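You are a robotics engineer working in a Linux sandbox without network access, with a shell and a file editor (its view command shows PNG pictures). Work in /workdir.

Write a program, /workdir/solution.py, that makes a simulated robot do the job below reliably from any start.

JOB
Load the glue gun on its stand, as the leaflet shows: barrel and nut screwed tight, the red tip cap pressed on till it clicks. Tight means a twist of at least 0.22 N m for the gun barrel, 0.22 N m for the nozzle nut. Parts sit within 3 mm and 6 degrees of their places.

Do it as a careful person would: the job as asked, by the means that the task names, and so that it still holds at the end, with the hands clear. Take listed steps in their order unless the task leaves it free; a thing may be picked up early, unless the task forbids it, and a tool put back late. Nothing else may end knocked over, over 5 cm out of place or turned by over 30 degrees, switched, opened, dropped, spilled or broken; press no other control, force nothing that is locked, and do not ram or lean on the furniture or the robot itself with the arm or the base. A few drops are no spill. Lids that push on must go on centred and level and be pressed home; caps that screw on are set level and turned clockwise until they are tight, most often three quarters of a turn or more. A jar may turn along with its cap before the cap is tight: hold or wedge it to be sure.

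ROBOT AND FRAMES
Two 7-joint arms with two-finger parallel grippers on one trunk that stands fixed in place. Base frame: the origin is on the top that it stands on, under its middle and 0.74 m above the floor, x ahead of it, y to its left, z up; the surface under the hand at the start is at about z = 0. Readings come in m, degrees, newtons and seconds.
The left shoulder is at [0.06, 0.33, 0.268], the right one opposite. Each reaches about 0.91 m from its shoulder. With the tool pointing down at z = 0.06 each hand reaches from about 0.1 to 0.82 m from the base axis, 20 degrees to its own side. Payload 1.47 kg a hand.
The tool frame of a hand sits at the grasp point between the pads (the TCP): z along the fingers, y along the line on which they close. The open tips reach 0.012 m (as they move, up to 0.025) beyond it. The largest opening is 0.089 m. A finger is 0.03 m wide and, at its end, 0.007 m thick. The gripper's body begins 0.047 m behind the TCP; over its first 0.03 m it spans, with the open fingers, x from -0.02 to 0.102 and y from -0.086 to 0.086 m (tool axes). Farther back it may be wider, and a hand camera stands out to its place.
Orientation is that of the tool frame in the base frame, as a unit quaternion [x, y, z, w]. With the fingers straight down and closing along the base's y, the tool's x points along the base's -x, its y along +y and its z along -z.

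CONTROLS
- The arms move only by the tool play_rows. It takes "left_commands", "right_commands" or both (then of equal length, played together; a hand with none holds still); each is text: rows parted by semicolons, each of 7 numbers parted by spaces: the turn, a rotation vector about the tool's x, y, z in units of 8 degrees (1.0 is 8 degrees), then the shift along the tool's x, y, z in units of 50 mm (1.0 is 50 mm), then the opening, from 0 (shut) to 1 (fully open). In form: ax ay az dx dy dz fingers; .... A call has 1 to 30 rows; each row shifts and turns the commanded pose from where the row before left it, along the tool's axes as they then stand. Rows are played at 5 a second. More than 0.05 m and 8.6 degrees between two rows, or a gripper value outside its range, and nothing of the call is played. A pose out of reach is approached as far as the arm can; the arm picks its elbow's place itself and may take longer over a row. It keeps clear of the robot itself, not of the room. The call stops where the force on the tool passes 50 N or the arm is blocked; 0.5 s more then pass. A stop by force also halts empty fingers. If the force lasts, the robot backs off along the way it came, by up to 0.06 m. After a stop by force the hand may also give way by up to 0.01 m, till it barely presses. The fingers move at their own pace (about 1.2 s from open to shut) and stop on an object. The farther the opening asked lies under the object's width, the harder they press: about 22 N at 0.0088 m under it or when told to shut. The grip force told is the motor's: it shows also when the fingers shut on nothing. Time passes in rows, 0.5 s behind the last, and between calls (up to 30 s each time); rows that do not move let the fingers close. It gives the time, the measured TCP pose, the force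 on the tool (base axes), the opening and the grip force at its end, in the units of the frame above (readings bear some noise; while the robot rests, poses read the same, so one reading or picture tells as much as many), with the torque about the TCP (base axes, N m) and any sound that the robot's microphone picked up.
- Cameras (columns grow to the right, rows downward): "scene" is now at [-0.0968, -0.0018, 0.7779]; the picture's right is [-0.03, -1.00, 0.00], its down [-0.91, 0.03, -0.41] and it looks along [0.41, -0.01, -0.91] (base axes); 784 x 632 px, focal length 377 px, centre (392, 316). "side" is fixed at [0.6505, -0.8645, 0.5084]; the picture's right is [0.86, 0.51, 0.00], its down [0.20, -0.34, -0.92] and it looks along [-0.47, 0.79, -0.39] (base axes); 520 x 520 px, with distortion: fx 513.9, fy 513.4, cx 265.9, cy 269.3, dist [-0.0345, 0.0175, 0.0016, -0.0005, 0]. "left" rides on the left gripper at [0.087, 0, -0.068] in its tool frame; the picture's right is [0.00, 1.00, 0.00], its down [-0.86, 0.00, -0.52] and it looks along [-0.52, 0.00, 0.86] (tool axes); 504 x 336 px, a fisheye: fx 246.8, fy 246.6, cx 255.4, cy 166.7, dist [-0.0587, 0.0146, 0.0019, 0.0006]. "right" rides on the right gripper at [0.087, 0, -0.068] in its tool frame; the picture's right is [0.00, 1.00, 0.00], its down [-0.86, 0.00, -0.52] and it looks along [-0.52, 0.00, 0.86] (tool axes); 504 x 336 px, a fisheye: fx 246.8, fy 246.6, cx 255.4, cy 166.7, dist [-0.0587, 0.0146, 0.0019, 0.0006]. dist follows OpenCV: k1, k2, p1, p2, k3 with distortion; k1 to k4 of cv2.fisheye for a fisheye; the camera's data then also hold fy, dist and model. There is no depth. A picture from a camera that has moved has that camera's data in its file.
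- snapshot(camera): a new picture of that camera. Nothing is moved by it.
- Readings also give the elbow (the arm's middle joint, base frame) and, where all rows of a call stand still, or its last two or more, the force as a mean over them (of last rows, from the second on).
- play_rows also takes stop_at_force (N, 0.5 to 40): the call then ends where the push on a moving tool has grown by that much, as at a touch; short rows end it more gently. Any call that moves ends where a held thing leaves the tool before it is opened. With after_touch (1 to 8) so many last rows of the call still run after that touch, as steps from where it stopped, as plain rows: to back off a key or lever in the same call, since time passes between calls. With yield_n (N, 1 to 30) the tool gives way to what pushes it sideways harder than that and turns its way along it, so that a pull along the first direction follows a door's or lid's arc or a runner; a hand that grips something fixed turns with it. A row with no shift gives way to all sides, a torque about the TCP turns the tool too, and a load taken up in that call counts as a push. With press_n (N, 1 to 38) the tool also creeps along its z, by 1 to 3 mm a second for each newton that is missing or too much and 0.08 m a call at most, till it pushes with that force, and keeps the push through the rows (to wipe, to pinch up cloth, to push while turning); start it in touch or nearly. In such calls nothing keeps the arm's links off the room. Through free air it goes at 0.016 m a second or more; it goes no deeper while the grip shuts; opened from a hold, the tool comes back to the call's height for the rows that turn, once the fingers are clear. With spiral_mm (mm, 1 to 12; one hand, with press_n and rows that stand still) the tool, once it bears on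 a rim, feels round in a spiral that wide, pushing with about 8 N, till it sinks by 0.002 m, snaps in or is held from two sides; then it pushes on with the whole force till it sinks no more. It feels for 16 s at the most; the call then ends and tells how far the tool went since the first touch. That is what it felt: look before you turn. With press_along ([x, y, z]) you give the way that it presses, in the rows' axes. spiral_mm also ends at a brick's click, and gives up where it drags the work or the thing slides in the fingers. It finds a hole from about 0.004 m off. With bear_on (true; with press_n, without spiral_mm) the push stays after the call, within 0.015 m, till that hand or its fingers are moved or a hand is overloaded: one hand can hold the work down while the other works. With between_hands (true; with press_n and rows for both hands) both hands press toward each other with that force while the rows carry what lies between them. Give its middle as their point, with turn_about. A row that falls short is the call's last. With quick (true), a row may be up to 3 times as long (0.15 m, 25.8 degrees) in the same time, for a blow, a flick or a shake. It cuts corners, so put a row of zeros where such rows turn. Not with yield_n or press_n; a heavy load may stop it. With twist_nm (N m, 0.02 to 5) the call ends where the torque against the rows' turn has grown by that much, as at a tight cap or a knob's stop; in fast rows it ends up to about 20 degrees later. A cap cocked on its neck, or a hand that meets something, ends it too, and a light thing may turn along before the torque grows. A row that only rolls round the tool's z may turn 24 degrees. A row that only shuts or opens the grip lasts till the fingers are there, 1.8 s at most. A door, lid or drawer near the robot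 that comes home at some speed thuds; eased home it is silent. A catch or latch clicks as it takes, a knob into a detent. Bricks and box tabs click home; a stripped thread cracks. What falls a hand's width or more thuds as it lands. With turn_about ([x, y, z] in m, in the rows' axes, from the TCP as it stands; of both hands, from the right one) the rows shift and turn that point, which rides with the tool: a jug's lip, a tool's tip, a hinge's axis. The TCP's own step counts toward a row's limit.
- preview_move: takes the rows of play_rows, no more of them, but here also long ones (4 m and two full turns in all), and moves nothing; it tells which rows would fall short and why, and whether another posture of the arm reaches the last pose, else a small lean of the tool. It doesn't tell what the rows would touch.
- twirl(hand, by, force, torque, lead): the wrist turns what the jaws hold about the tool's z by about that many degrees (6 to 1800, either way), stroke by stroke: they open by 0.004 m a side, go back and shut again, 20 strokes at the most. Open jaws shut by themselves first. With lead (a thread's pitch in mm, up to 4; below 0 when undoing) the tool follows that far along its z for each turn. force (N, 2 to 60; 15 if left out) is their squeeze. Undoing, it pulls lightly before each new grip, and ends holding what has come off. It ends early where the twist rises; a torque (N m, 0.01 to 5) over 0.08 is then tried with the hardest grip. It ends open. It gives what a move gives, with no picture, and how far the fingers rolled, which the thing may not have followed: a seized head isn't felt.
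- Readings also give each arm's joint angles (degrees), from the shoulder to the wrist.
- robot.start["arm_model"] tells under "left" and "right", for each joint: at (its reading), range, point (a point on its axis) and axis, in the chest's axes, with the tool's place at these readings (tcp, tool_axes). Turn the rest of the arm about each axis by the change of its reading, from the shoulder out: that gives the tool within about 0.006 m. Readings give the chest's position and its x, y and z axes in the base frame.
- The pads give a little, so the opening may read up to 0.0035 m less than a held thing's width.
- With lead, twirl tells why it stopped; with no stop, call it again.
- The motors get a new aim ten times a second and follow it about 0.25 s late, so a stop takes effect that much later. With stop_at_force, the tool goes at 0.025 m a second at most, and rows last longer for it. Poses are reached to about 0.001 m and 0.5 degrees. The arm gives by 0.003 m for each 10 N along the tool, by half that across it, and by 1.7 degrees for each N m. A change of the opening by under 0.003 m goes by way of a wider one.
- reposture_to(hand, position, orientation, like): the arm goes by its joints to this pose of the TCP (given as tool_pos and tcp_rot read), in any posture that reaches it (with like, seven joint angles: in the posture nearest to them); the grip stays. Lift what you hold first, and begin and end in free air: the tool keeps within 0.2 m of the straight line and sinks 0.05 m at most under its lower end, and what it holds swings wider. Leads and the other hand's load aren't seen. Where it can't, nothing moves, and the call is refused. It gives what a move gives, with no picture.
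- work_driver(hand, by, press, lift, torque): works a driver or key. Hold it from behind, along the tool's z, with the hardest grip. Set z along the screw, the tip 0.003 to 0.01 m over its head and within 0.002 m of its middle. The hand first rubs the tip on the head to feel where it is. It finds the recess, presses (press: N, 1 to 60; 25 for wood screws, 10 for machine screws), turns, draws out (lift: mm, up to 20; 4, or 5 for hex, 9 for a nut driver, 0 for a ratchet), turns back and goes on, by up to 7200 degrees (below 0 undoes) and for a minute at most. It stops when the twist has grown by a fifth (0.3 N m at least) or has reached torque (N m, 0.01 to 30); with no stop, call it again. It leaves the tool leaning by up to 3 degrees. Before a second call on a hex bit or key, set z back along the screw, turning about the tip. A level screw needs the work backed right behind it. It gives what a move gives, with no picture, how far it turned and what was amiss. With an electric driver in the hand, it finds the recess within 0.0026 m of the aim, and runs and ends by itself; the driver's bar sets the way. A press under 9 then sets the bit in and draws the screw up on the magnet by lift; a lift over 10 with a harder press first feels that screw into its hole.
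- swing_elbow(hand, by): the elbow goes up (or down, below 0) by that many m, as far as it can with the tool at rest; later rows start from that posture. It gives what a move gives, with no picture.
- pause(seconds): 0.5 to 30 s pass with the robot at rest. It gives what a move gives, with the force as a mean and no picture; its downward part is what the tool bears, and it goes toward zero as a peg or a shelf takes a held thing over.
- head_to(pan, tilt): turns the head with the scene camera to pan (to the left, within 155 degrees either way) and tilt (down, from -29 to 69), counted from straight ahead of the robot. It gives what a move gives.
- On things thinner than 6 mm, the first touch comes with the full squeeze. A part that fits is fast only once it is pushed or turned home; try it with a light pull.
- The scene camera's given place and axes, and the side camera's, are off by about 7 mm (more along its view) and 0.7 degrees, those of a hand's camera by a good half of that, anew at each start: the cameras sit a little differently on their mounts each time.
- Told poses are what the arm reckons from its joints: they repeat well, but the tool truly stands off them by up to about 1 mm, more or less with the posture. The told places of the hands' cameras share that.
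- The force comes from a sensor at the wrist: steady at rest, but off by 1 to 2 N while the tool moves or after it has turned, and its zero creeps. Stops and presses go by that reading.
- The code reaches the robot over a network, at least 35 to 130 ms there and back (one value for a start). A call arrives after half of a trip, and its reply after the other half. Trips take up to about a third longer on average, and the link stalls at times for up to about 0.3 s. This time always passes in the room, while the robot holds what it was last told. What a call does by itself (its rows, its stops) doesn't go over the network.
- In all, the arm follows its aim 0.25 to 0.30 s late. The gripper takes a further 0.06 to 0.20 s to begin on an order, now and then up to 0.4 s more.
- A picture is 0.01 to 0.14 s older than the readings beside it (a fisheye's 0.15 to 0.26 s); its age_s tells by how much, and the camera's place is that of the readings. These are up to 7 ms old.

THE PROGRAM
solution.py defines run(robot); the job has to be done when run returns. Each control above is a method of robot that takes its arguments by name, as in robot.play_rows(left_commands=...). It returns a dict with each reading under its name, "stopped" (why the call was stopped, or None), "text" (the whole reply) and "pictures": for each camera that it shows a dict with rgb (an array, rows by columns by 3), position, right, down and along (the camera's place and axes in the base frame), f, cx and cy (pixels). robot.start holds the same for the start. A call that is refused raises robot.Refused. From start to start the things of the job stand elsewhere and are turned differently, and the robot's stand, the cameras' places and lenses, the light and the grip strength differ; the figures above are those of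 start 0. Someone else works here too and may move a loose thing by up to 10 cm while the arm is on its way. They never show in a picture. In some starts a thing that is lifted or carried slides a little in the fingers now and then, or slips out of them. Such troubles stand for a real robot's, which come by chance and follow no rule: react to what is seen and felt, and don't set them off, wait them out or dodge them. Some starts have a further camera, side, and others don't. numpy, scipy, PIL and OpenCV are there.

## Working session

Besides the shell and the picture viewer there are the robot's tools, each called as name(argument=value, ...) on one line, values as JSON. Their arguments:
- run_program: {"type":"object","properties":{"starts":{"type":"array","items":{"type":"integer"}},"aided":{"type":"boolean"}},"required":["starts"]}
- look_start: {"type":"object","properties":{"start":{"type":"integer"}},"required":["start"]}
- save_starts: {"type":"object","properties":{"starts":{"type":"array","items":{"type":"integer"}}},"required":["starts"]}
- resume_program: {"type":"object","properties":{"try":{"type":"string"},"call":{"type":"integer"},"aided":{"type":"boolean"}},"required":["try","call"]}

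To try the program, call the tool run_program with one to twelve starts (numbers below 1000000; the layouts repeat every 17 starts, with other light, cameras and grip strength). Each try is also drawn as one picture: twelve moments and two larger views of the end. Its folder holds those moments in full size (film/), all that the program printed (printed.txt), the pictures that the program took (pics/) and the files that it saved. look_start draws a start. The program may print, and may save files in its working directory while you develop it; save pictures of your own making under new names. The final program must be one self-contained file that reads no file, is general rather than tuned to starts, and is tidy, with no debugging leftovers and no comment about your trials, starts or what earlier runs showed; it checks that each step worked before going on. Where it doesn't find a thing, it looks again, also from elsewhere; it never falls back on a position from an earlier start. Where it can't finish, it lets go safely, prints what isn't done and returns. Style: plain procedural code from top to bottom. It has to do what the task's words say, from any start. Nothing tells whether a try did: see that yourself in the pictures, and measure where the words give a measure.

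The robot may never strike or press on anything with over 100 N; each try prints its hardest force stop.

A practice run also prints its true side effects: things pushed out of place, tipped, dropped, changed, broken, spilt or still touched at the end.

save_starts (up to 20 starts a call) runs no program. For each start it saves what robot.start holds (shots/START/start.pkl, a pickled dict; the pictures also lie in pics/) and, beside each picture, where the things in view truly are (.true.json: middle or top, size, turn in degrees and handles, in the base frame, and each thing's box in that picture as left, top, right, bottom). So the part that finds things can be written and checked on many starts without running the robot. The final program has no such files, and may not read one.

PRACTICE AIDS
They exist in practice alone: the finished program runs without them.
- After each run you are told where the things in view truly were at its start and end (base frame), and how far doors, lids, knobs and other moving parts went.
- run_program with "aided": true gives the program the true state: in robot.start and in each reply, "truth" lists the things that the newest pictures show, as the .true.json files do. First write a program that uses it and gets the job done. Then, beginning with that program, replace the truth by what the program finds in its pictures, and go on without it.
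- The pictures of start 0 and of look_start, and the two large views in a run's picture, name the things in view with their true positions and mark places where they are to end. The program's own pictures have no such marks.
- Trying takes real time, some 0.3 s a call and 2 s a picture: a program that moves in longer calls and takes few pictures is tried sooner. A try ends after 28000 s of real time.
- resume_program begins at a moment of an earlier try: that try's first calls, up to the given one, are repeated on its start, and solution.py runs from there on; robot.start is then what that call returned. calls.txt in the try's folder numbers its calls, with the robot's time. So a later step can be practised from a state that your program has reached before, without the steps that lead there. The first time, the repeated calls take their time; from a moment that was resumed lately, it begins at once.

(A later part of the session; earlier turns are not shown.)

```bash
cd /workdir && cat src/c_motion.py && cat dev/collect.py && cat dev/logger.py dev/lg.py
```

```text
# ---------------------------------------------------------------- moving

def command(job, control, **arguments):
    reply = job['now'] = getattr(job['robot'], control)(**arguments)
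    job['heard'] += ' ' + str(reply.get('heard', ''))
    return reply


def tool_axes(yaw, pitch=0):
    """Fingers down, the hand's camera looking along yaw; pitch leans the fingers that way."""
    return turn(Z, yaw) @ turn(Y, 180 - pitch)


def yaw_and_pitch(axes):
    yaw = heading(axes[:, 1]) - 90
    ahead = turn(Z, yaw)[:, 0]
    return yaw, np.degrees(np.arctan2(axes[:, 2] @ ahead, -axes[2, 2]))


def easy_yaw(hand, place):
    """The yaw that leaves the wrist in the middle of its range."""
    return heading(SHOULDER[hand] - place)


def measured_pose(job):
    now, hand = job['now'], job['hand']
    return np.array(now[hand + '_tool_pos']), Rotation.from_quat(now[hand + '_tcp_rot']).as_matrix()


def rows_through(job, poses, longest=0.045, widest=8.4):
    (place, axes), rows = job['aim'], []
    for next_place, next_axes in poses:
        rotation = Rotation.from_matrix(axes.T @ next_axes).as_rotvec(degrees=True)
        count = int(max(np.linalg.norm(next_place - place) / longest, np.linalg.norm(rotation) / widest)) + 1
        for i in range(count):
            current = axes @ Rotation.from_rotvec(rotation * i / count, degrees=True).as_matrix()
            shift = current.T @ (next_place - place) / count
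            rows.append(' '.join('%.6f' % v for v in [*rotation / count / 8, *shift / 0.05, job['opening']]))
        place, axes = next_place, next_axes
    return rows


def move(job, poses, **options):
    """Takes the working hand through the poses. Gives whether it ran them to their end."""
    rows = rows_through(job, poses)
    for first in range(0, len(rows), 30):
        commands = {job['hand'] + '_commands': '; '.join(rows[first:first + 30])}
        if command(job, 'play_rows', **commands, **options)['stopped']:
            break
    place, axes = measured_pose(job)
    off = Rotation.from_matrix(axes.T @ poses[-1][1]).magnitude()
    arrived = not job['now']['stopped'] and np.linalg.norm(place - poses[-1][0]) < 0.003 and off < 0.03
    job['aim'] = poses[-1] if arrived and 'press_n' not in options else (place, axes)
    return arrived


def set_opening(job, width):
    job['opening'] = min(width / FULL_OPEN, 1)
    move(job, [job['aim']])
    return job['now'][job['hand'] + '_gripper_width']


def hand_points(width):
    """Points on the hand's surface in its tool frame."""
    half, tip = width / 2, tip_reach(width)
    across = np.linspace(-0.015, 0.015, 5)
    finger = np.vstack([grid(across, [half, half + 0.008], [tip, tip - 0.01]),
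                        grid(across, [half, half + 0.016], [tip - 0.02, tip - 0.04]),
                        grid([-0.018, 0, 0.018], [half + 0.025, half + 0.043], [tip - 0.05, -0.06, -0.09])])
    ring = unit(grid([-1, 0, 1], [-1, 0, 1], [0]))
    wrist = [ring * radius - back * Z for radius, back in ((0.03, 0.047), (0.045, 0.1), (0.055, 0.16), (0.06, 0.22), (0.06, 0.29))]
    return np.vstack([finger, finger * [1, -1, 1], *wrist,
                      grid([0.075, 0.09, 0.108], [-0.022, 0, 0.022], [-0.058, -0.1]),
                      grid([0.055], [0], [-0.09]), grid([-0.057], [-0.028, 0, 0.028], [-0.075, -0.12])])


def body_points(body):
    ring = unit(grid([-1, 0, 1], [-1, 0, 1], [-1, 0, 1]))
    ring = unit(ring - np.outer(ring @ body['axis'], body['axis']))
    return np.vstack([body['foot'] + height * body['axis'] + radius * ring for radius, height in outline_of(body['name'])])


def obstacle_posts(job, skip=None):
    """Everything but the leaflet as upright cylinders: x, y, radius, top."""
    posts = [(0, 0, 0.058, 0.11), (-0.025, 0, 0.035, 1), (*job['stand'][:2], 0.08, 0.009), (*job['stand'][:2], 0.056, 0.032)]
    posts += [(*shoulder[:2], 0.068, 0.36) for shoulder in SHOULDER.values()]
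    posts += [(*job['stand'][:2], 0.028, 0.064)]
    for body in [*job['loose'].values(), *fitted_bodies(job)]:
        if body['name'] != skip:
            upright = abs(body['axis'][2]) > 0.7
            for along in np.linspace(0, length_of(body['name']), 2 if upright else 5):
                x, y, z = body['foot'] + along * body['axis']
                posts.append((x, y, radius_of(body['name']), z if upright else z + radius_of(body['name'])))
    if job['rack']:
        along = turn(Z, job['rack']['yaw'])[:2, 0]
        posts += [(*job['rack']['foot'][:2] + along * RACK_PEG * side, 0.0095, 0.029) for side in (1, -1)]
        if skip != 'seal':
            posts += [(*job['rack']['foot'][:2] + along * offset, 0.026, RACK[2]) for offset in (-0.036, -0.012, 0.012, 0.036)]
    return np.array(posts)


def fitted_bodies(job):
    axis = job['gun'].get(job['hand'], job['stand'])
    return [dict(name=name, foot=at_height(axis, STEPS[name]['seat'] * MM), axis=Z) for name in job['fitted']]


def clearance(job, points, posts):
    """The least distance of the points from the posts, the leaflet and the wall behind it."""
    beside = np.linalg.norm(points[:, None, :2] - posts[:, :2], axis=2) - posts[:, 2]
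    from_posts = np.maximum(beside, points[:, None, 2] - posts[:, 3])
    across, depth, up = ((points - job['leaflet']['foot']) @ turn(Z, job['leaflet']['yaw'])).T
    lean = np.radians(BOARD_LEAN)
    from_board = np.max([up * np.sin(lean) - depth * np.cos(lean), np.abs(across) - BOARD_HALF,
                         up - BOARD_LENGTH * np.cos(lean)], axis=0)
    return min(from_posts.min(), from_board.min() - 0.004, 0.2 - depth.max())


def route(job, place, axes):
    """Poses that lead up, across and down to a pose, above all that stands between."""
    hand, (start, start_axes) = job['hand'], job['aim']
    shoulder = at_height(SHOULDER[hand], 0)
    ends = np.array([at_height(start, 0), at_height(place, 0)]) - shoulder
    (yaw0, pitch0), (yaw1, pitch1) = yaw_and_pitch(start_axes), yaw_and_pitch(axes)
    wrist = job['now'][hand + '_joint angles'][6] * (1 if hand == 'left' else -1)
    roll0 = wrist + wrap(yaw0 - easy_yaw(hand, start) - wrist)
    roll1 = wrap(yaw1 - easy_yaw(hand, place))
    nearest = min(0.25, *np.linalg.norm(ends, axis=1))
    level = []
    for offset, (roll, pitch) in zip(np.linspace(*ends, 13), np.linspace((roll0, pitch0), (roll1, pitch1), 13)):
        point = shoulder + unit(offset) * max(np.linalg.norm(offset), nearest)
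        level.append((point, tool_axes(easy_yaw(hand, point) + roll, pitch)))
    points = hand_points(max(job['opening'] * FULL_OPEN, job['now'][hand + '_gripper_width']))
    if job['held']:
        points = np.vstack([points, body_points(job['held'])])
    swept = np.vstack([points @ frame.T + point for point, frame in level])
    held = job['held']['name'] if job['held'] else None
    tallest = max([length_of(name) for name in STEPS if name not in job['fitted'] and name != held], default=0.03)
    height, posts = max(start[2], place[2], tallest + 0.02 - swept[:, 2].min()), obstacle_posts(job, held)
    while height < 0.38 and clearance(job, swept + height * Z, posts) < 0.022:
        height += 0.01
    return [(point + height * Z, frame) for point, frame in level] + [(place, axes)]


def reachable(job, poses):
    rows = '; '.join(rows_through(job, poses, longest=1, widest=170))
    return 'would fall short' not in job['robot'].preview_move(**{job['hand'] + '_commands': rows})['text']


def travel(job, place, axes):
    """Goes to a pose and comes to rest there."""
    place = np.round(place, 3)
    return move(job, route(job, place, axes) + [(place, axes)])


def reposture(job, place, roll):
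    """Takes the arm by its joints to a pose with the fingers down and the elbow up."""
    hand = job['hand']
    sign = 1 if hand == 'right' else -1
    axes = tool_axes(easy_yaw(hand, place) + roll)
    like = [sign * heading(place - SHOULDER[hand]), -20, 0, 120, 0, 80, -sign * roll]
    command(job, 'reposture_to', hand=hand, position=[float(v) for v in place], like=[float(v) for v in like],
            orientation=[float(v) for v in Rotation.from_matrix(axes).as_quat()])
    job['aim'] = measured_pose(job)


def park(job):
    """Folds the working arm above its own shoulder, out of the way and out of the head's view."""
    place, axes = job['aim']
    if place[2] < 0.34:
        move(job, [(at_height(place, 0.35), axes)])
    reposture(job, at_height(SHOULDER[job['hand']], 0.55) + 0.18 * X, -90 if job['hand'] == 'left' else 90)
    job['hand'] = None


def select_hand(job, hand):
    job['hand'] = hand
    job['aim'] = measured_pose(job)
    job['opening'] = min(job['now'][hand + '_gripper_width'] / FULL_OPEN, 1)


def work_with(job, hand):
    """Brings this hand over the stand; only one arm is out at a time."""
    if job['hand'] != hand:
        if job['hand']:
            park(job)
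        select_hand(job, hand)
        offset = at_height(job['stand'] - SHOULDER[hand], 0)
        reposture(job, at_height(SHOULDER[hand], 0.36) + unit(offset) * np.clip(np.linalg.norm(offset), 0.28, 0.45), 0)


def look(job):
    hand = job['hand']
    picture = job['robot'].snapshot(camera=hand)['pictures'][hand]
    return hand_view(picture, job['now'], hand, job['mount'].get(hand, np.zeros(6)), job['leaflet'])


def look_from_head(job):
    picture = job['robot'].snapshot(camera='scene')['pictures']['scene']
    return scene_view(picture, job['now'], job['robot'].start['arm_model'])

NM={'disc':'pusher disc','cartridge':'short glue cartridge','barrel':'gun barrel','seal':'neck seal','nozzle':'bead nozzle','nut':'nozzle nut','cap':'tip cap'}
def run(robot):
    job=dict(robot=robot,now=robot.start,heard='',mount={},gun={},loose={},fitted=[],rack=None,held=None,hand=None)
    for hand in SHOULDER:
        select_hand(job,hand); park(job); print(hand,job['now'][hand+'_joint angles'],job['now'][hand+'_elbow'],job['now']['stopped'])
    T={t['name']:t for t in robot.start['truth']}
    t=T['leaflet']; job['leaflet']=dict(yaw=t['yaw'],foot=at_height(t['centre'],0)-0.093*turn(Z,t['yaw'])[:,1])
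    v=look_from_head(job)
    job['stand']=best_of([fit_body([v],dict(name='stand',foot=p,axis=Z),[X,Y],0.03) for p in likely_spots(v,'stand',job['leaflet'])])['foot']
    for n in NM: job['loose'][n]=dict(name=n,foot=at_height(T[NM[n]]['centre'],T[NM[n]]['foot_top_z'][0]),axis=Z)
    dist=lambda h,p:np.linalg.norm((SHOULDER[h]-p)[:2])
    print('stand',job['stand'])
    for hand in sorted(SHOULDER,key=lambda h:-dist(h,job['stand'])):
        work_with(job,hand)
        for roll,z in ((-60,0.25),(-90,0.14),(0,0.14),(90,0.14),(120,0.25)):
            ok=travel(job,at_height(job['stand'],z),tool_axes(easy_yaw(hand,job['stand'])+roll)); look(job)
            print('cal',hand,roll,ok,job['now'][hand+'_joint angles'],job['now']['stopped'],job['now']['time'])
    for n,b in job['loose'].items():
        w=STEPS[n]['width']*MM; p=b['foot']+Z*(STEPS[n]['tips']*MM+tip_reach(w)); posts=obstacle_posts(job,n); C=[]
        for h in SHOULDER:
            for roll in range(-150,151,10):
                R=tool_axes(easy_yaw(h,p)+roll); c=clearance(job,hand_points(w+0.016)@R.T+p,posts); d=dist(h,p)
                C.append((-min(c,0.025)*400+(roll/100)**4+100*max(0.22-d,0,d-0.62)+(h!=job['hand'])*2,h,roll,c,d))
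        C.sort()
        done=False
        for h in dict.fromkeys(c[1] for c in C):
            work_with(job,h); job['opening']=1
            for cost,_,roll,c,d in [c for c in C if c[1]==h][:12:2]:
                R=tool_axes(easy_yaw(h,p)+roll)
                poses=route(job,p,R); pr=job['robot'].preview_move(**{h+'_commands':'; '.join(rows_through(job,poses,1,170))})['text']
                print(n,h,roll,'clear %.3f d %.3f'%(c,d),pr[:200])
                if 'would fall short' in pr: continue
                ok=travel(job,at_height(p,0.2),R); look(job)
                q=np.round(at_height(p,b['foot'][2]+length_of(n)+0.035),3); job['opening']=(w+0.016)/FULL_OPEN
                ok2=move(job,[(q,R)]*4); look(job)
                print('   ',ok,ok2,job['now'][h+'_joint angles'],job['now']['stopped'],job['now']['time'],np.round((measured_pose(job)[0]-q)*1000,1))
                done=True;break
            if done: break


import pickle as _pickle
_run = run
class _Log:
    def __init__(s, robot):
        s._r = robot; s.start = robot.start; s.Refused = robot.Refused; s._f = open('log.pkl', 'wb'); s.n = 0
        s._put('start', {}, robot.start)
    def _put(s, n, k, r):
        r = dict(r); r['pictures'] = {c: dict(p, rgb=cv2.imencode('.png', p['rgb'])[1]) for c, p in r.get('pictures', {}).items()}
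        _pickle.dump((n, k, r), s._f); s._f.flush()
    def __getattr__(s, n):
        def call(**k):
            r = getattr(s._r, n)(**k); s._put(n, k, r); s.n += 1; return r
        return call
def run(robot):
    _run(_Log(robot))
import pickle,cv2,numpy as np,glob
def read(run):
    if isinstance(run,int): run=glob.glob(f'/workdir/runs/{run:03d}_*')[0]
    L=[];f=open(run+'/log.pkl','rb')
    while True:
        try: n,k,r=pickle.load(f)
        except Exception: break
        for p in r['pictures'].values(): p['rgb']=cv2.imdecode(p['rgb'],1)
        L.append((n,k,r))
    return L
```

```bash
cd /workdir && cat dev/c1.py dev/mech1.py dev/t1.py dev/mont.py; cat runs/008_start0/printed.txt; ls runs/008_start0 runs/008_start0/pics
```

```text
from cam0 import *
np.set_printoptions(precision=4,suppress=True,linewidth=160)
D={n:load(f'runs/006_start3/pics/{n:03d}_right') for n in (5,7,11,13,17,19,23,25,34,39,44)}
d=D[7]
P=[onz(d,np.array(u)/1.5,0.006) for u in ((266,214),(480,214),(461,328),(288,327))]
P+=[onz(D[34],np.array(u)/1.5,0.012) for u in ((1352-756,106),(1347-756,146),(1433-756,161),(1437-756,127))]
P=np.array(P)
def find(d,p,c,rad,win):
    g=cv2.cvtColor(d['rgb'],cv2.COLOR_RGB2GRAY).astype(np.float32)
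    a=np.arange(-win-30,win+31)*0.0002; X,Y=np.meshgrid(a,a)
    uv=proj(d,p+np.stack([X,Y,0*X],-1),c).astype(np.float32)
    im=cv2.remap(g,uv[...,0],uv[...,1],cv2.INTER_CUBIC)
    b=np.arange(-30,31)*0.0002; r=np.hypot(*np.meshgrid(b,b))
    t=cv2.GaussianBlur((r>rad*0.4).astype(np.float32),(0,0),3); m=(r<rad*0.8); t=(t-t[m].mean())*m
    s=cv2.matchTemplate(im,t.astype(np.float32),cv2.TM_CCORR)/np.abs(t).sum()
    j,i=np.unravel_index(s.argmax(),s.shape)
    return proj(d,p+[(i-win)*.0002,(j-win)*.0002,0],c),s.max()
c=np.zeros(6)
for win in (35,12,8):
    obs=[]
    for n,d in D.items():
        for k,p in enumerate(P[:4]):
            u=proj(d,p,c)
            if not(30<u[0]<470 and 10<u[1]<290) or n==44: continue
            uv,s=find(d,p,c,0.0045,win)
            if s>5: obs.append((n,k,uv))
    f=lambda x:np.concatenate([proj(D[n],x[6+3*k:9+3*k],x[:6])-uv for n,k,uv in obs])
    r=least_squares(f,np.r_[c,P[:4].ravel()],loss='cauchy',x_scale=0.001)
    c=r.x[:6];P[:4]=r.x[6:].reshape(-1,3)
    print(len(obs),c[:3]*1000,np.degrees(c[3:]),np.median(np.abs(r.fun)))
print(P[:4],P[:4].mean(0),[np.linalg.norm(P[i]-P[(i+1)%4]) for i in range(4)])
for n in D: print(n,np.round([e for (m,k,uv),e in zip(obs,r.fun.reshape(-1,2)) if m==n],2).tolist())
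np.save('dev/c3r.npy',c)
# nominal camera in the tool frame
import pickle,glob
for h in('left','right'):
  A=[]
  for f in glob.glob('shots/*/start.pkl'):
    s=pickle.load(open(f,'rb'));R=Rot.from_quat(s[h+'_tcp_rot']).as_matrix();o,C=frame(s['pictures'][h])
    A.append(np.r_[R.T@(o-s[h+'_tool_pos']),(R.T@C).T.ravel()])
  print(h,np.mean(A,0),np.std(A,0))
import numpy as np, cv2, pickle, time
from scipy.spatial.transform import Rotation as Rot
S={}
def note(r):
    S['r']=r
    return r
def pose(h):
    r=S['r']; return np.array(r[h+'_tool_pos']),Rot.from_quat(r[h+'_tcp_rot']).as_matrix()
def down(yaw,pitch=0):
    # yaw: heading in which the hand camera looks; pitch: fingers lean forward
    return (Rot.from_euler('z',yaw,degrees=True)*Rot.from_euler('y',180-pitch,degrees=True)).as_matrix()
def rows_to(p0,R0,p1,R1,g,step=0.04,astep=8):
    rv=Rot.from_matrix(R0.T@R1).as_rotvec()
    n=int(max(1,np.ceil(np.linalg.norm(p1-p0)/step),np.ceil(np.degrees(np.linalg.norm(rv))/astep)))
    out=[]
    for i in range(n):
        R=R0@Rot.from_rotvec(rv*i/n).as_matrix()
        out.append(list(np.degrees(rv)/n/8)+list(R.T@(p1-p0)/n/0.05)+[g])
    return out
def txt(rows): return '; '.join(' '.join('%.5f'%v for v in r) for r in rows)
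def play(h,rows,**k):
    for i in range(0,len(rows),30):
        r=note(S['robot'].play_rows(**{h+'_commands':txt(rows[i:i+30])},**k))
        if r['stopped']: print('STOP',r['stopped']); break
    return r
def go(h,p,R=None,g=None,step=0.04,quiet=True,**k):
    p0,R0=S.get('c'+h) or pose(h)
    if R is None: R=R0
    if g is None: g=S.get('g'+h,1)
    S['g'+h]=g
    p=np.round(np.array(p,float),3)
    r=play(h,rows_to(p0,R0,p,R,g,step),**k)
    p1,R1=pose(h)
    e=np.degrees(Rot.from_matrix(R.T@R1).as_rotvec())
    bad=r['stopped'] or np.abs(p1-p).max()>0.002 or np.abs(e).max()>1
    S['c'+h]=None if bad else (p,R)
    if bad or not quiet: print('go',h,np.round(p,4),'err',np.round((p1-p)*1000,1),np.round(e,2),'F',r[h+'_wrist_force'],'w',r[h+'_gripper_width'],r[h+'_grasp_force'],'t',r['time'],r[h+'_joint angles'])
    return r
def rep(h,p,R,like=None):
    k={} if like is None else {'like':like}
    r=note(S['robot'].reposture_to(hand=h,position=[float(v) for v in p],orientation=[float(v) for v in Rot.from_matrix(R).as_quat()],**k))
    S['c'+h]=None
    print('rep',r['stopped'],r[h+'_tool_pos'],r[h+'_joint angles'])
def show(h,tag=''):
    r=S['r']
    std=('stopped','text','time','truth','pictures','chest position','chest axes','head pan, tilt')
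    print(tag,'p',r[h+'_tool_pos'],'q',r[h+'_tcp_rot'],'F',r[h+'_wrist_force'],'T',r[h+'_ft_torque'],'w',r[h+'_gripper_width'],r[h+'_grasp_force'],'t',r['time'],r['stopped'],{k:v for k,v in r.items() if k not in std and not k.startswith(('left_','right_')) and 'joints allow' not in k})
def grip(h,g):
    S['g'+h]=g
    r=play(h,[[0]*6+[g]])
    print('grip',g,r[h+'_gripper_width'],r[h+'_grasp_force'],r[h+'_wrist_force'],r[h+'_tool_pos'],r['time'])
    return r
CAM=np.array([0.087,0,-0.068]);ALONG=np.array([-0.517,0,0.856])
def look(h,target,R,dist):
    p=np.array(target)-R@(CAM+ALONG*dist)
    go(h,p,R)
    return snap(h)
def snap(c):
    return S['robot'].snapshot(camera=c)
def tip(w): return 0.012+np.sqrt(0.055**2-(w/2-0.0089)**2)-0.04204
def run(robot):
    S['robot']=robot; note(robot.start)
    T={t['name']:np.array(t['centre']) for t in robot.start['truth']}
    h='right'
    go('left',[0.25,0.35,0.42],down(30));go('left',[0.0,0.62,0.45],down(120))
    rep(h,[0.35,-0.2,0.25],down(-135),[40,0,0,100,0,100,0])
    st=np.array([0.2805,-0.1159,0.0])
    def tr(name):
        r=snap(h); print('   TRUE',[(t['centre'],t['tilt'],t['yaw'],t['foot_top_z']) for t in r['truth'] if t['name']==name])
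    # name, width, height of the finger tips on the part, height of what it goes over
    for name,w,tz,top in (('pusher disc',0.035,0.003,0.064),('short glue cartridge',0.04,0.05,0.072),('gun barrel',0.052,0.06,0.165),('neck seal',0.022,0.0,0.165),('bead nozzle',0.012,0.018,0.165),('nozzle nut',0.034,0.004,0.225),('tip cap',0.014,0.003,0.225)):
        c=T[name]; R=down(90); z0=0.024 if 'seal' in name else 0
        off=tz+tip(w); gz=z0+off; op=(w+0.016)/0.0887
        go(h,[c[0],c[1],0.28],R,g=op); go(h,[c[0],c[1],gz+0.05],R); snap(h); go(h,[c[0],c[1],gz],R,step=0.01); snap(h)
        grip(h,0); show(h,'== '+name); tr(name)
        off=pose(h)[0][2]-z0
        go(h,[c[0],c[1],0.28],R); go(h,st+[0,0,0.28],R); go(h,st+[0,0,top+off+0.006],R); play(h,[[0]*7]); show(h,'hover'); tr(name)
        go(h,st+[0,0,(0.03 if 'barrel' in name else top-0.08 if 'nut' in name else top-0.03)+off],R,stop_at_force=3); show(h,'touch foot %.4f'%(pose(h)[0][2]-off)); tr(name)
        play(h,[[0]*7]*10,press_n=10 if ('barrel' in name or 'nut' in name) else 20,spiral_mm=4); S['c'+h]=None; show(h,'spiral foot %.4f'%(pose(h)[0][2]-off)); print(S['r']['text'].split('\n')[0],S['r']['text'].split('\n')[-1]); tr(name)
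        if 'barrel' in name or 'nut' in name:
            for i in range(2):
                r=note(robot.twirl(hand=h,by=1200,force=20,torque=0.3,lead=2)); show(h,'twirl'); print([l for l in r['text'].split('\n') if not l.startswith(('left_','right_','chest','head'))]); tr(name)
        grip(h,op); tr(name)
        go(h,pose(h)[0]+[0,0,0.06],R); tr(name)
        go(h,st+[0,0,0.30],R)


import pickle as _pickle
_run = run
class _Log:
    def __init__(s, robot):
        s._r = robot; s.start = robot.start; s.Refused = robot.Refused; s._f = open('log.pkl', 'wb'); s.n = 0
        s._put('start', {}, robot.start)
    def _put(s, n, k, r):
        r = dict(r); r['pictures'] = {c: dict(p, rgb=cv2.imencode('.png', p['rgb'])[1]) for c, p in r.get('pictures', {}).items()}
        _pickle.dump((n, k, r), s._f); s._f.flush()
    def __getattr__(s, n):
        def call(**k):
            r = getattr(s._r, n)(**k); s._put(n, k, r); s.n += 1; return r
        return call
def run(robot):
    _run(_Log(robot))
import sys,pickle,json,glob,os,time
exec(open('src/a_head.py').read()+open('src/b_vision.py').read())
np.set_printoptions(precision=1,suppress=True,linewidth=200)
NM={'disc':'pusher disc','cartridge':'short glue cartridge','barrel':'gun barrel','seal':'neck seal','nozzle':'bead nozzle','nut':'nozzle nut','cap':'tip cap'}
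def truth(s):
    T={}
    for f in glob.glob(f'shots/{s}/pics/*.true.json'):
        for t in json.load(open(f))['things']: T[t['name']]=t
    return T
if __name__=='__main__':
  for s in [int(a) for a in sys.argv[1:]] or sorted(int(x.split('/')[1]) for x in glob.glob('shots/*/start.pkl')):
    d=pickle.load(open(f'shots/{s}/start.pkl','rb'));T=truth(s);t0=time.time()
    v=scene_view(d['pictures']['scene'],d,d['arm_model'])
    L=find_leaflet(v);t=T['leaflet']
    o=f"{s} L {L['score']:.2f} {1000*(turn(Z,t['yaw']).T@(L['foot']-t['centre']))[:2]} {L['yaw']-t['yaw']} {time.time()-t0:.0f}s|"
    for n in SHAPES:
        sp=likely_spots(v,n,L)[:30]
        c=[fit_body([v],dict(name=n,foot=p+Z*(0.018 if n=='seal' else 0),axis=Z),[X,Y],0.012+0.6*radius_of(n),finest=0.001) for p in sp]
        c=[b for b in c if not behind_leaflet(L,b['foot'][None],v['eye'])[0]]
        tc=np.array(T[NM[n]]['centre']) if n!='stand' else best_of(c)['foot']
        ok=[b['score'] for b in c if np.linalg.norm((b['foot']-tc)[:2])<0.03];bad=[b['score'] for b in c if np.linalg.norm((b['foot']-tc)[:2])>=0.03]
        a,b=max(ok,default=0),max(bad,default=0)
        o+=f" {n[:3]} {len(sp)} {a*100:.0f}/{b*100:.0f}{'!' if b>a-0.05 else ''}"
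    print(o,f'{time.time()-t0:.0f}s',flush=True)
import sys,cv2,numpy as np
# usage: mont.py out cols scale files...
out,cols,sc=sys.argv[1],int(sys.argv[2]),float(sys.argv[3])
ims=[]
for f in sys.argv[4:]:
    im=cv2.imread(f); im=cv2.resize(im,None,fx=sc,fy=sc,interpolation=cv2.INTER_CUBIC if sc>1 else cv2.INTER_AREA)
    cv2.putText(im,f.split('/')[-1][:-4],(2,12),0,0.45,(0,255,255),1); ims.append(im)
H=max(i.shape[0] for i in ims);W=max(i.shape[1] for i in ims)
M=np.zeros((H*(-(-len(ims)//cols)),W*cols,3),np.uint8)
for k,i in enumerate(ims): M[k//cols*H:k//cols*H+i.shape[0],k%cols*W:k%cols*W+i.shape[1]]=i
cv2.imwrite(out,M)
left [1.6, -36.1, -0.5, 90.9, -0.3, 125.2, -89.1] [-0.0701, 0.3341, 0.5361] None
right [2.0, -36.2, -0.7, 90.9, -0.5, 125.3, -89.0] [-0.0711, -0.335, 0.5351] None
stand [ 0.29218123 -0.12589094  0.        ]
cal left -60 True [59.2, 7.1, 4.1, 104.6, -0.5, 68.2, -59.5] None 16.6
cal left -90 True [60.9, 13.4, 2.2, 115.2, -0.4, 51.3, -89.5] None 21.5
cal left 0 True [67.5, 13.4, -4.7, 115.3, 1.4, 51.2, -0.9] None 25.2
cal left 90 True [78.0, 13.9, -15.7, 115.2, 4.6, 51.4, 86.8] None 28.9
cal left 120 True [77.9, 7.1, -15.7, 104.9, 2.0, 68.0, 118.5] None 33.0
cal right -60 True [26.3, -33.8, 12.5, 143.0, 7.3, 70.3, 52.8] None 45.8
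cal right -90 True [20.3, -26.3, 21.4, 155.9, 11.9, 49.6, 80.4] None 49.9
cal right 0 True [35.8, -25.0, 5.7, 156.4, 2.9, 48.2, -2.6] None 53.6
cal right 90 True [52.7, -25.3, -11.8, 156.4, -6.8, 48.5, -85.1] None 57.4
cal right 120 True [58.7, -34.2, -14.4, 143.1, -8.8, 70.4, -111.5] None 61.5
disc right 60 clear 0.021 d 0.233 every row is in reach
    True True [30.4, -27.3, -11.2, 175.7, -10.0, 31.6, -54.0] None 67.7 [ 1.  -1.3  0.3]
cartridge right 0 clear 0.091 d 0.423 every row is in reach
    True True [43.9, -1.6, 26.6, 134.9, 0.8, 46.8, -0.9] None 73.8 [ 0.4 -1.2 -0.9]
barrel left 10 clear 0.032 d 0.494 left hand would fall short: row 14 (row 14: the arm would meet the other arm; short by 0.169 m and 0.0 degrees; another posture of the arm reaches the last pose)
barrel left 30 clear 0.043 d 0.494 left hand would fall short: row 14 (row 14: the arm would meet the other arm; short by 0.197 m and 0.0 degrees; another posture of the arm reaches the last pose)
barrel left 50 clear 0.037 d 0.494 left hand would fall short: row 14 (row 14: the arm would meet the other arm; short by 0.201 m and 0.0 degrees; another posture of the arm reaches the last pose)
barrel left -70 clear 0.035 d 0.494 left hand would fall short: row 14 (row 14: the arm would meet the other arm; short by 0.219 m and 0.0 degrees; another posture of the arm reaches the last pose)
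barrel left -80 clear 0.050 d 0.494 left hand would fall short: row 14 (row 14: the arm would meet the other arm; short by 0.194 m and 0.0 degrees; another posture of the arm reaches the last pose)
barrel left -90 clear 0.042 d 0.494 every row is in reach
    True True [73.7, 11.0, 8.8, 119.8, -2.1, 49.3, -88.4] None 89.7 [0.3 0.1 0.2]
seal right -40 clear 0.031 d 0.434 every row is in reach
    True True [22.1, 11.0, -3.5, 136.4, 1.1, 32.6, 39.4] None 103.4 [-0.8 -0.2  0.3]
nozzle right 0 clear 0.031 d 0.421 every row is in reach
    True True [27.6, 1.8, 0.5, 137.5, -0.3, 40.7, 0.3] None 109.8 [-0.4 -0.2  0.2]
nut left -70 clear 0.022 d 0.477 every row is in reach
    True True [56.6, 16.0, -7.2, 126.5, 3.2, 37.5, -72.6] None 123.4 [1.  0.5 0.5]
cap right 0 clear 0.037 d 0.297 every row is in reach
    True True [25.7, -13.0, -17.7, 163.5, -7.9, 29.0, 5.5] None 137.2 [0.3 0.  1.3]
runs/008_start0:
calls.txt
film
film.png
log.pkl
pics
printed.txt
solution.py

runs/008_start0/pics:
000_left.json
000_left.png
000_right.json
000_right.png
000_scene.json
000_scene.png
000_side.json
000_side.png
006_scene.json
006_scene.png
010_left.json
010_left.png
012_left.json
012_left.png
015_left.json
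015_left.png
017_left.json
017_left.png
020_left.json
020_left.png
027_right.json
027_right.png
029_right.json
029_right.png
032_right.json
032_right.png
034_right.json
034_right.png
037_right.json
037_right.png
040_right.json
040_right.png
043_right.json
043_right.png
046_right.json
046_right.png
049_right.json
049_right.png
062_left.json
062_left.png
064_left.json
064_left.png
072_right.json
072_right.png
074_right.json
074_right.png
078_right.json
078_right.png
080_right.json
080_right.png
088_left.json
088_left.png
090_left.json
090_left.png
097_right.json
097_right.png
100_right.json
100_right.png
```

```bash
cd /workdir && python3 dev/mont.py /tmp/m.png 2 1 runs/008_start{0,8,14,16}/pics/*scene.png; ls runs/008_start{0,8,14,16}/pics/*scene.png
```

```text
runs/008_start0/pics/000_scene.png
runs/008_start0/pics/006_scene.png
runs/008_start14/pics/000_scene.png
runs/008_start14/pics/005_scene.png
runs/008_start16/pics/000_scene.png
runs/008_start16/pics/004_scene.png
runs/008_start8/pics/000_scene.png
runs/008_start8/pics/005_scene.png
```

```bash
cd /workdir && python3 dev/mont.py /tmp/m.png 2 1.15 runs/008_start0/pics/006_scene.png runs/008_start14/pics/005_scene.png runs/008_start16/pics/004_scene.png runs/008_start8/pics/005_scene.png; python3 dev/mont.py /tmp/m2.png 4 0.95 $(ls runs/008_start0/pics/*.png | tail -24)
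```

```text
(no output)
```

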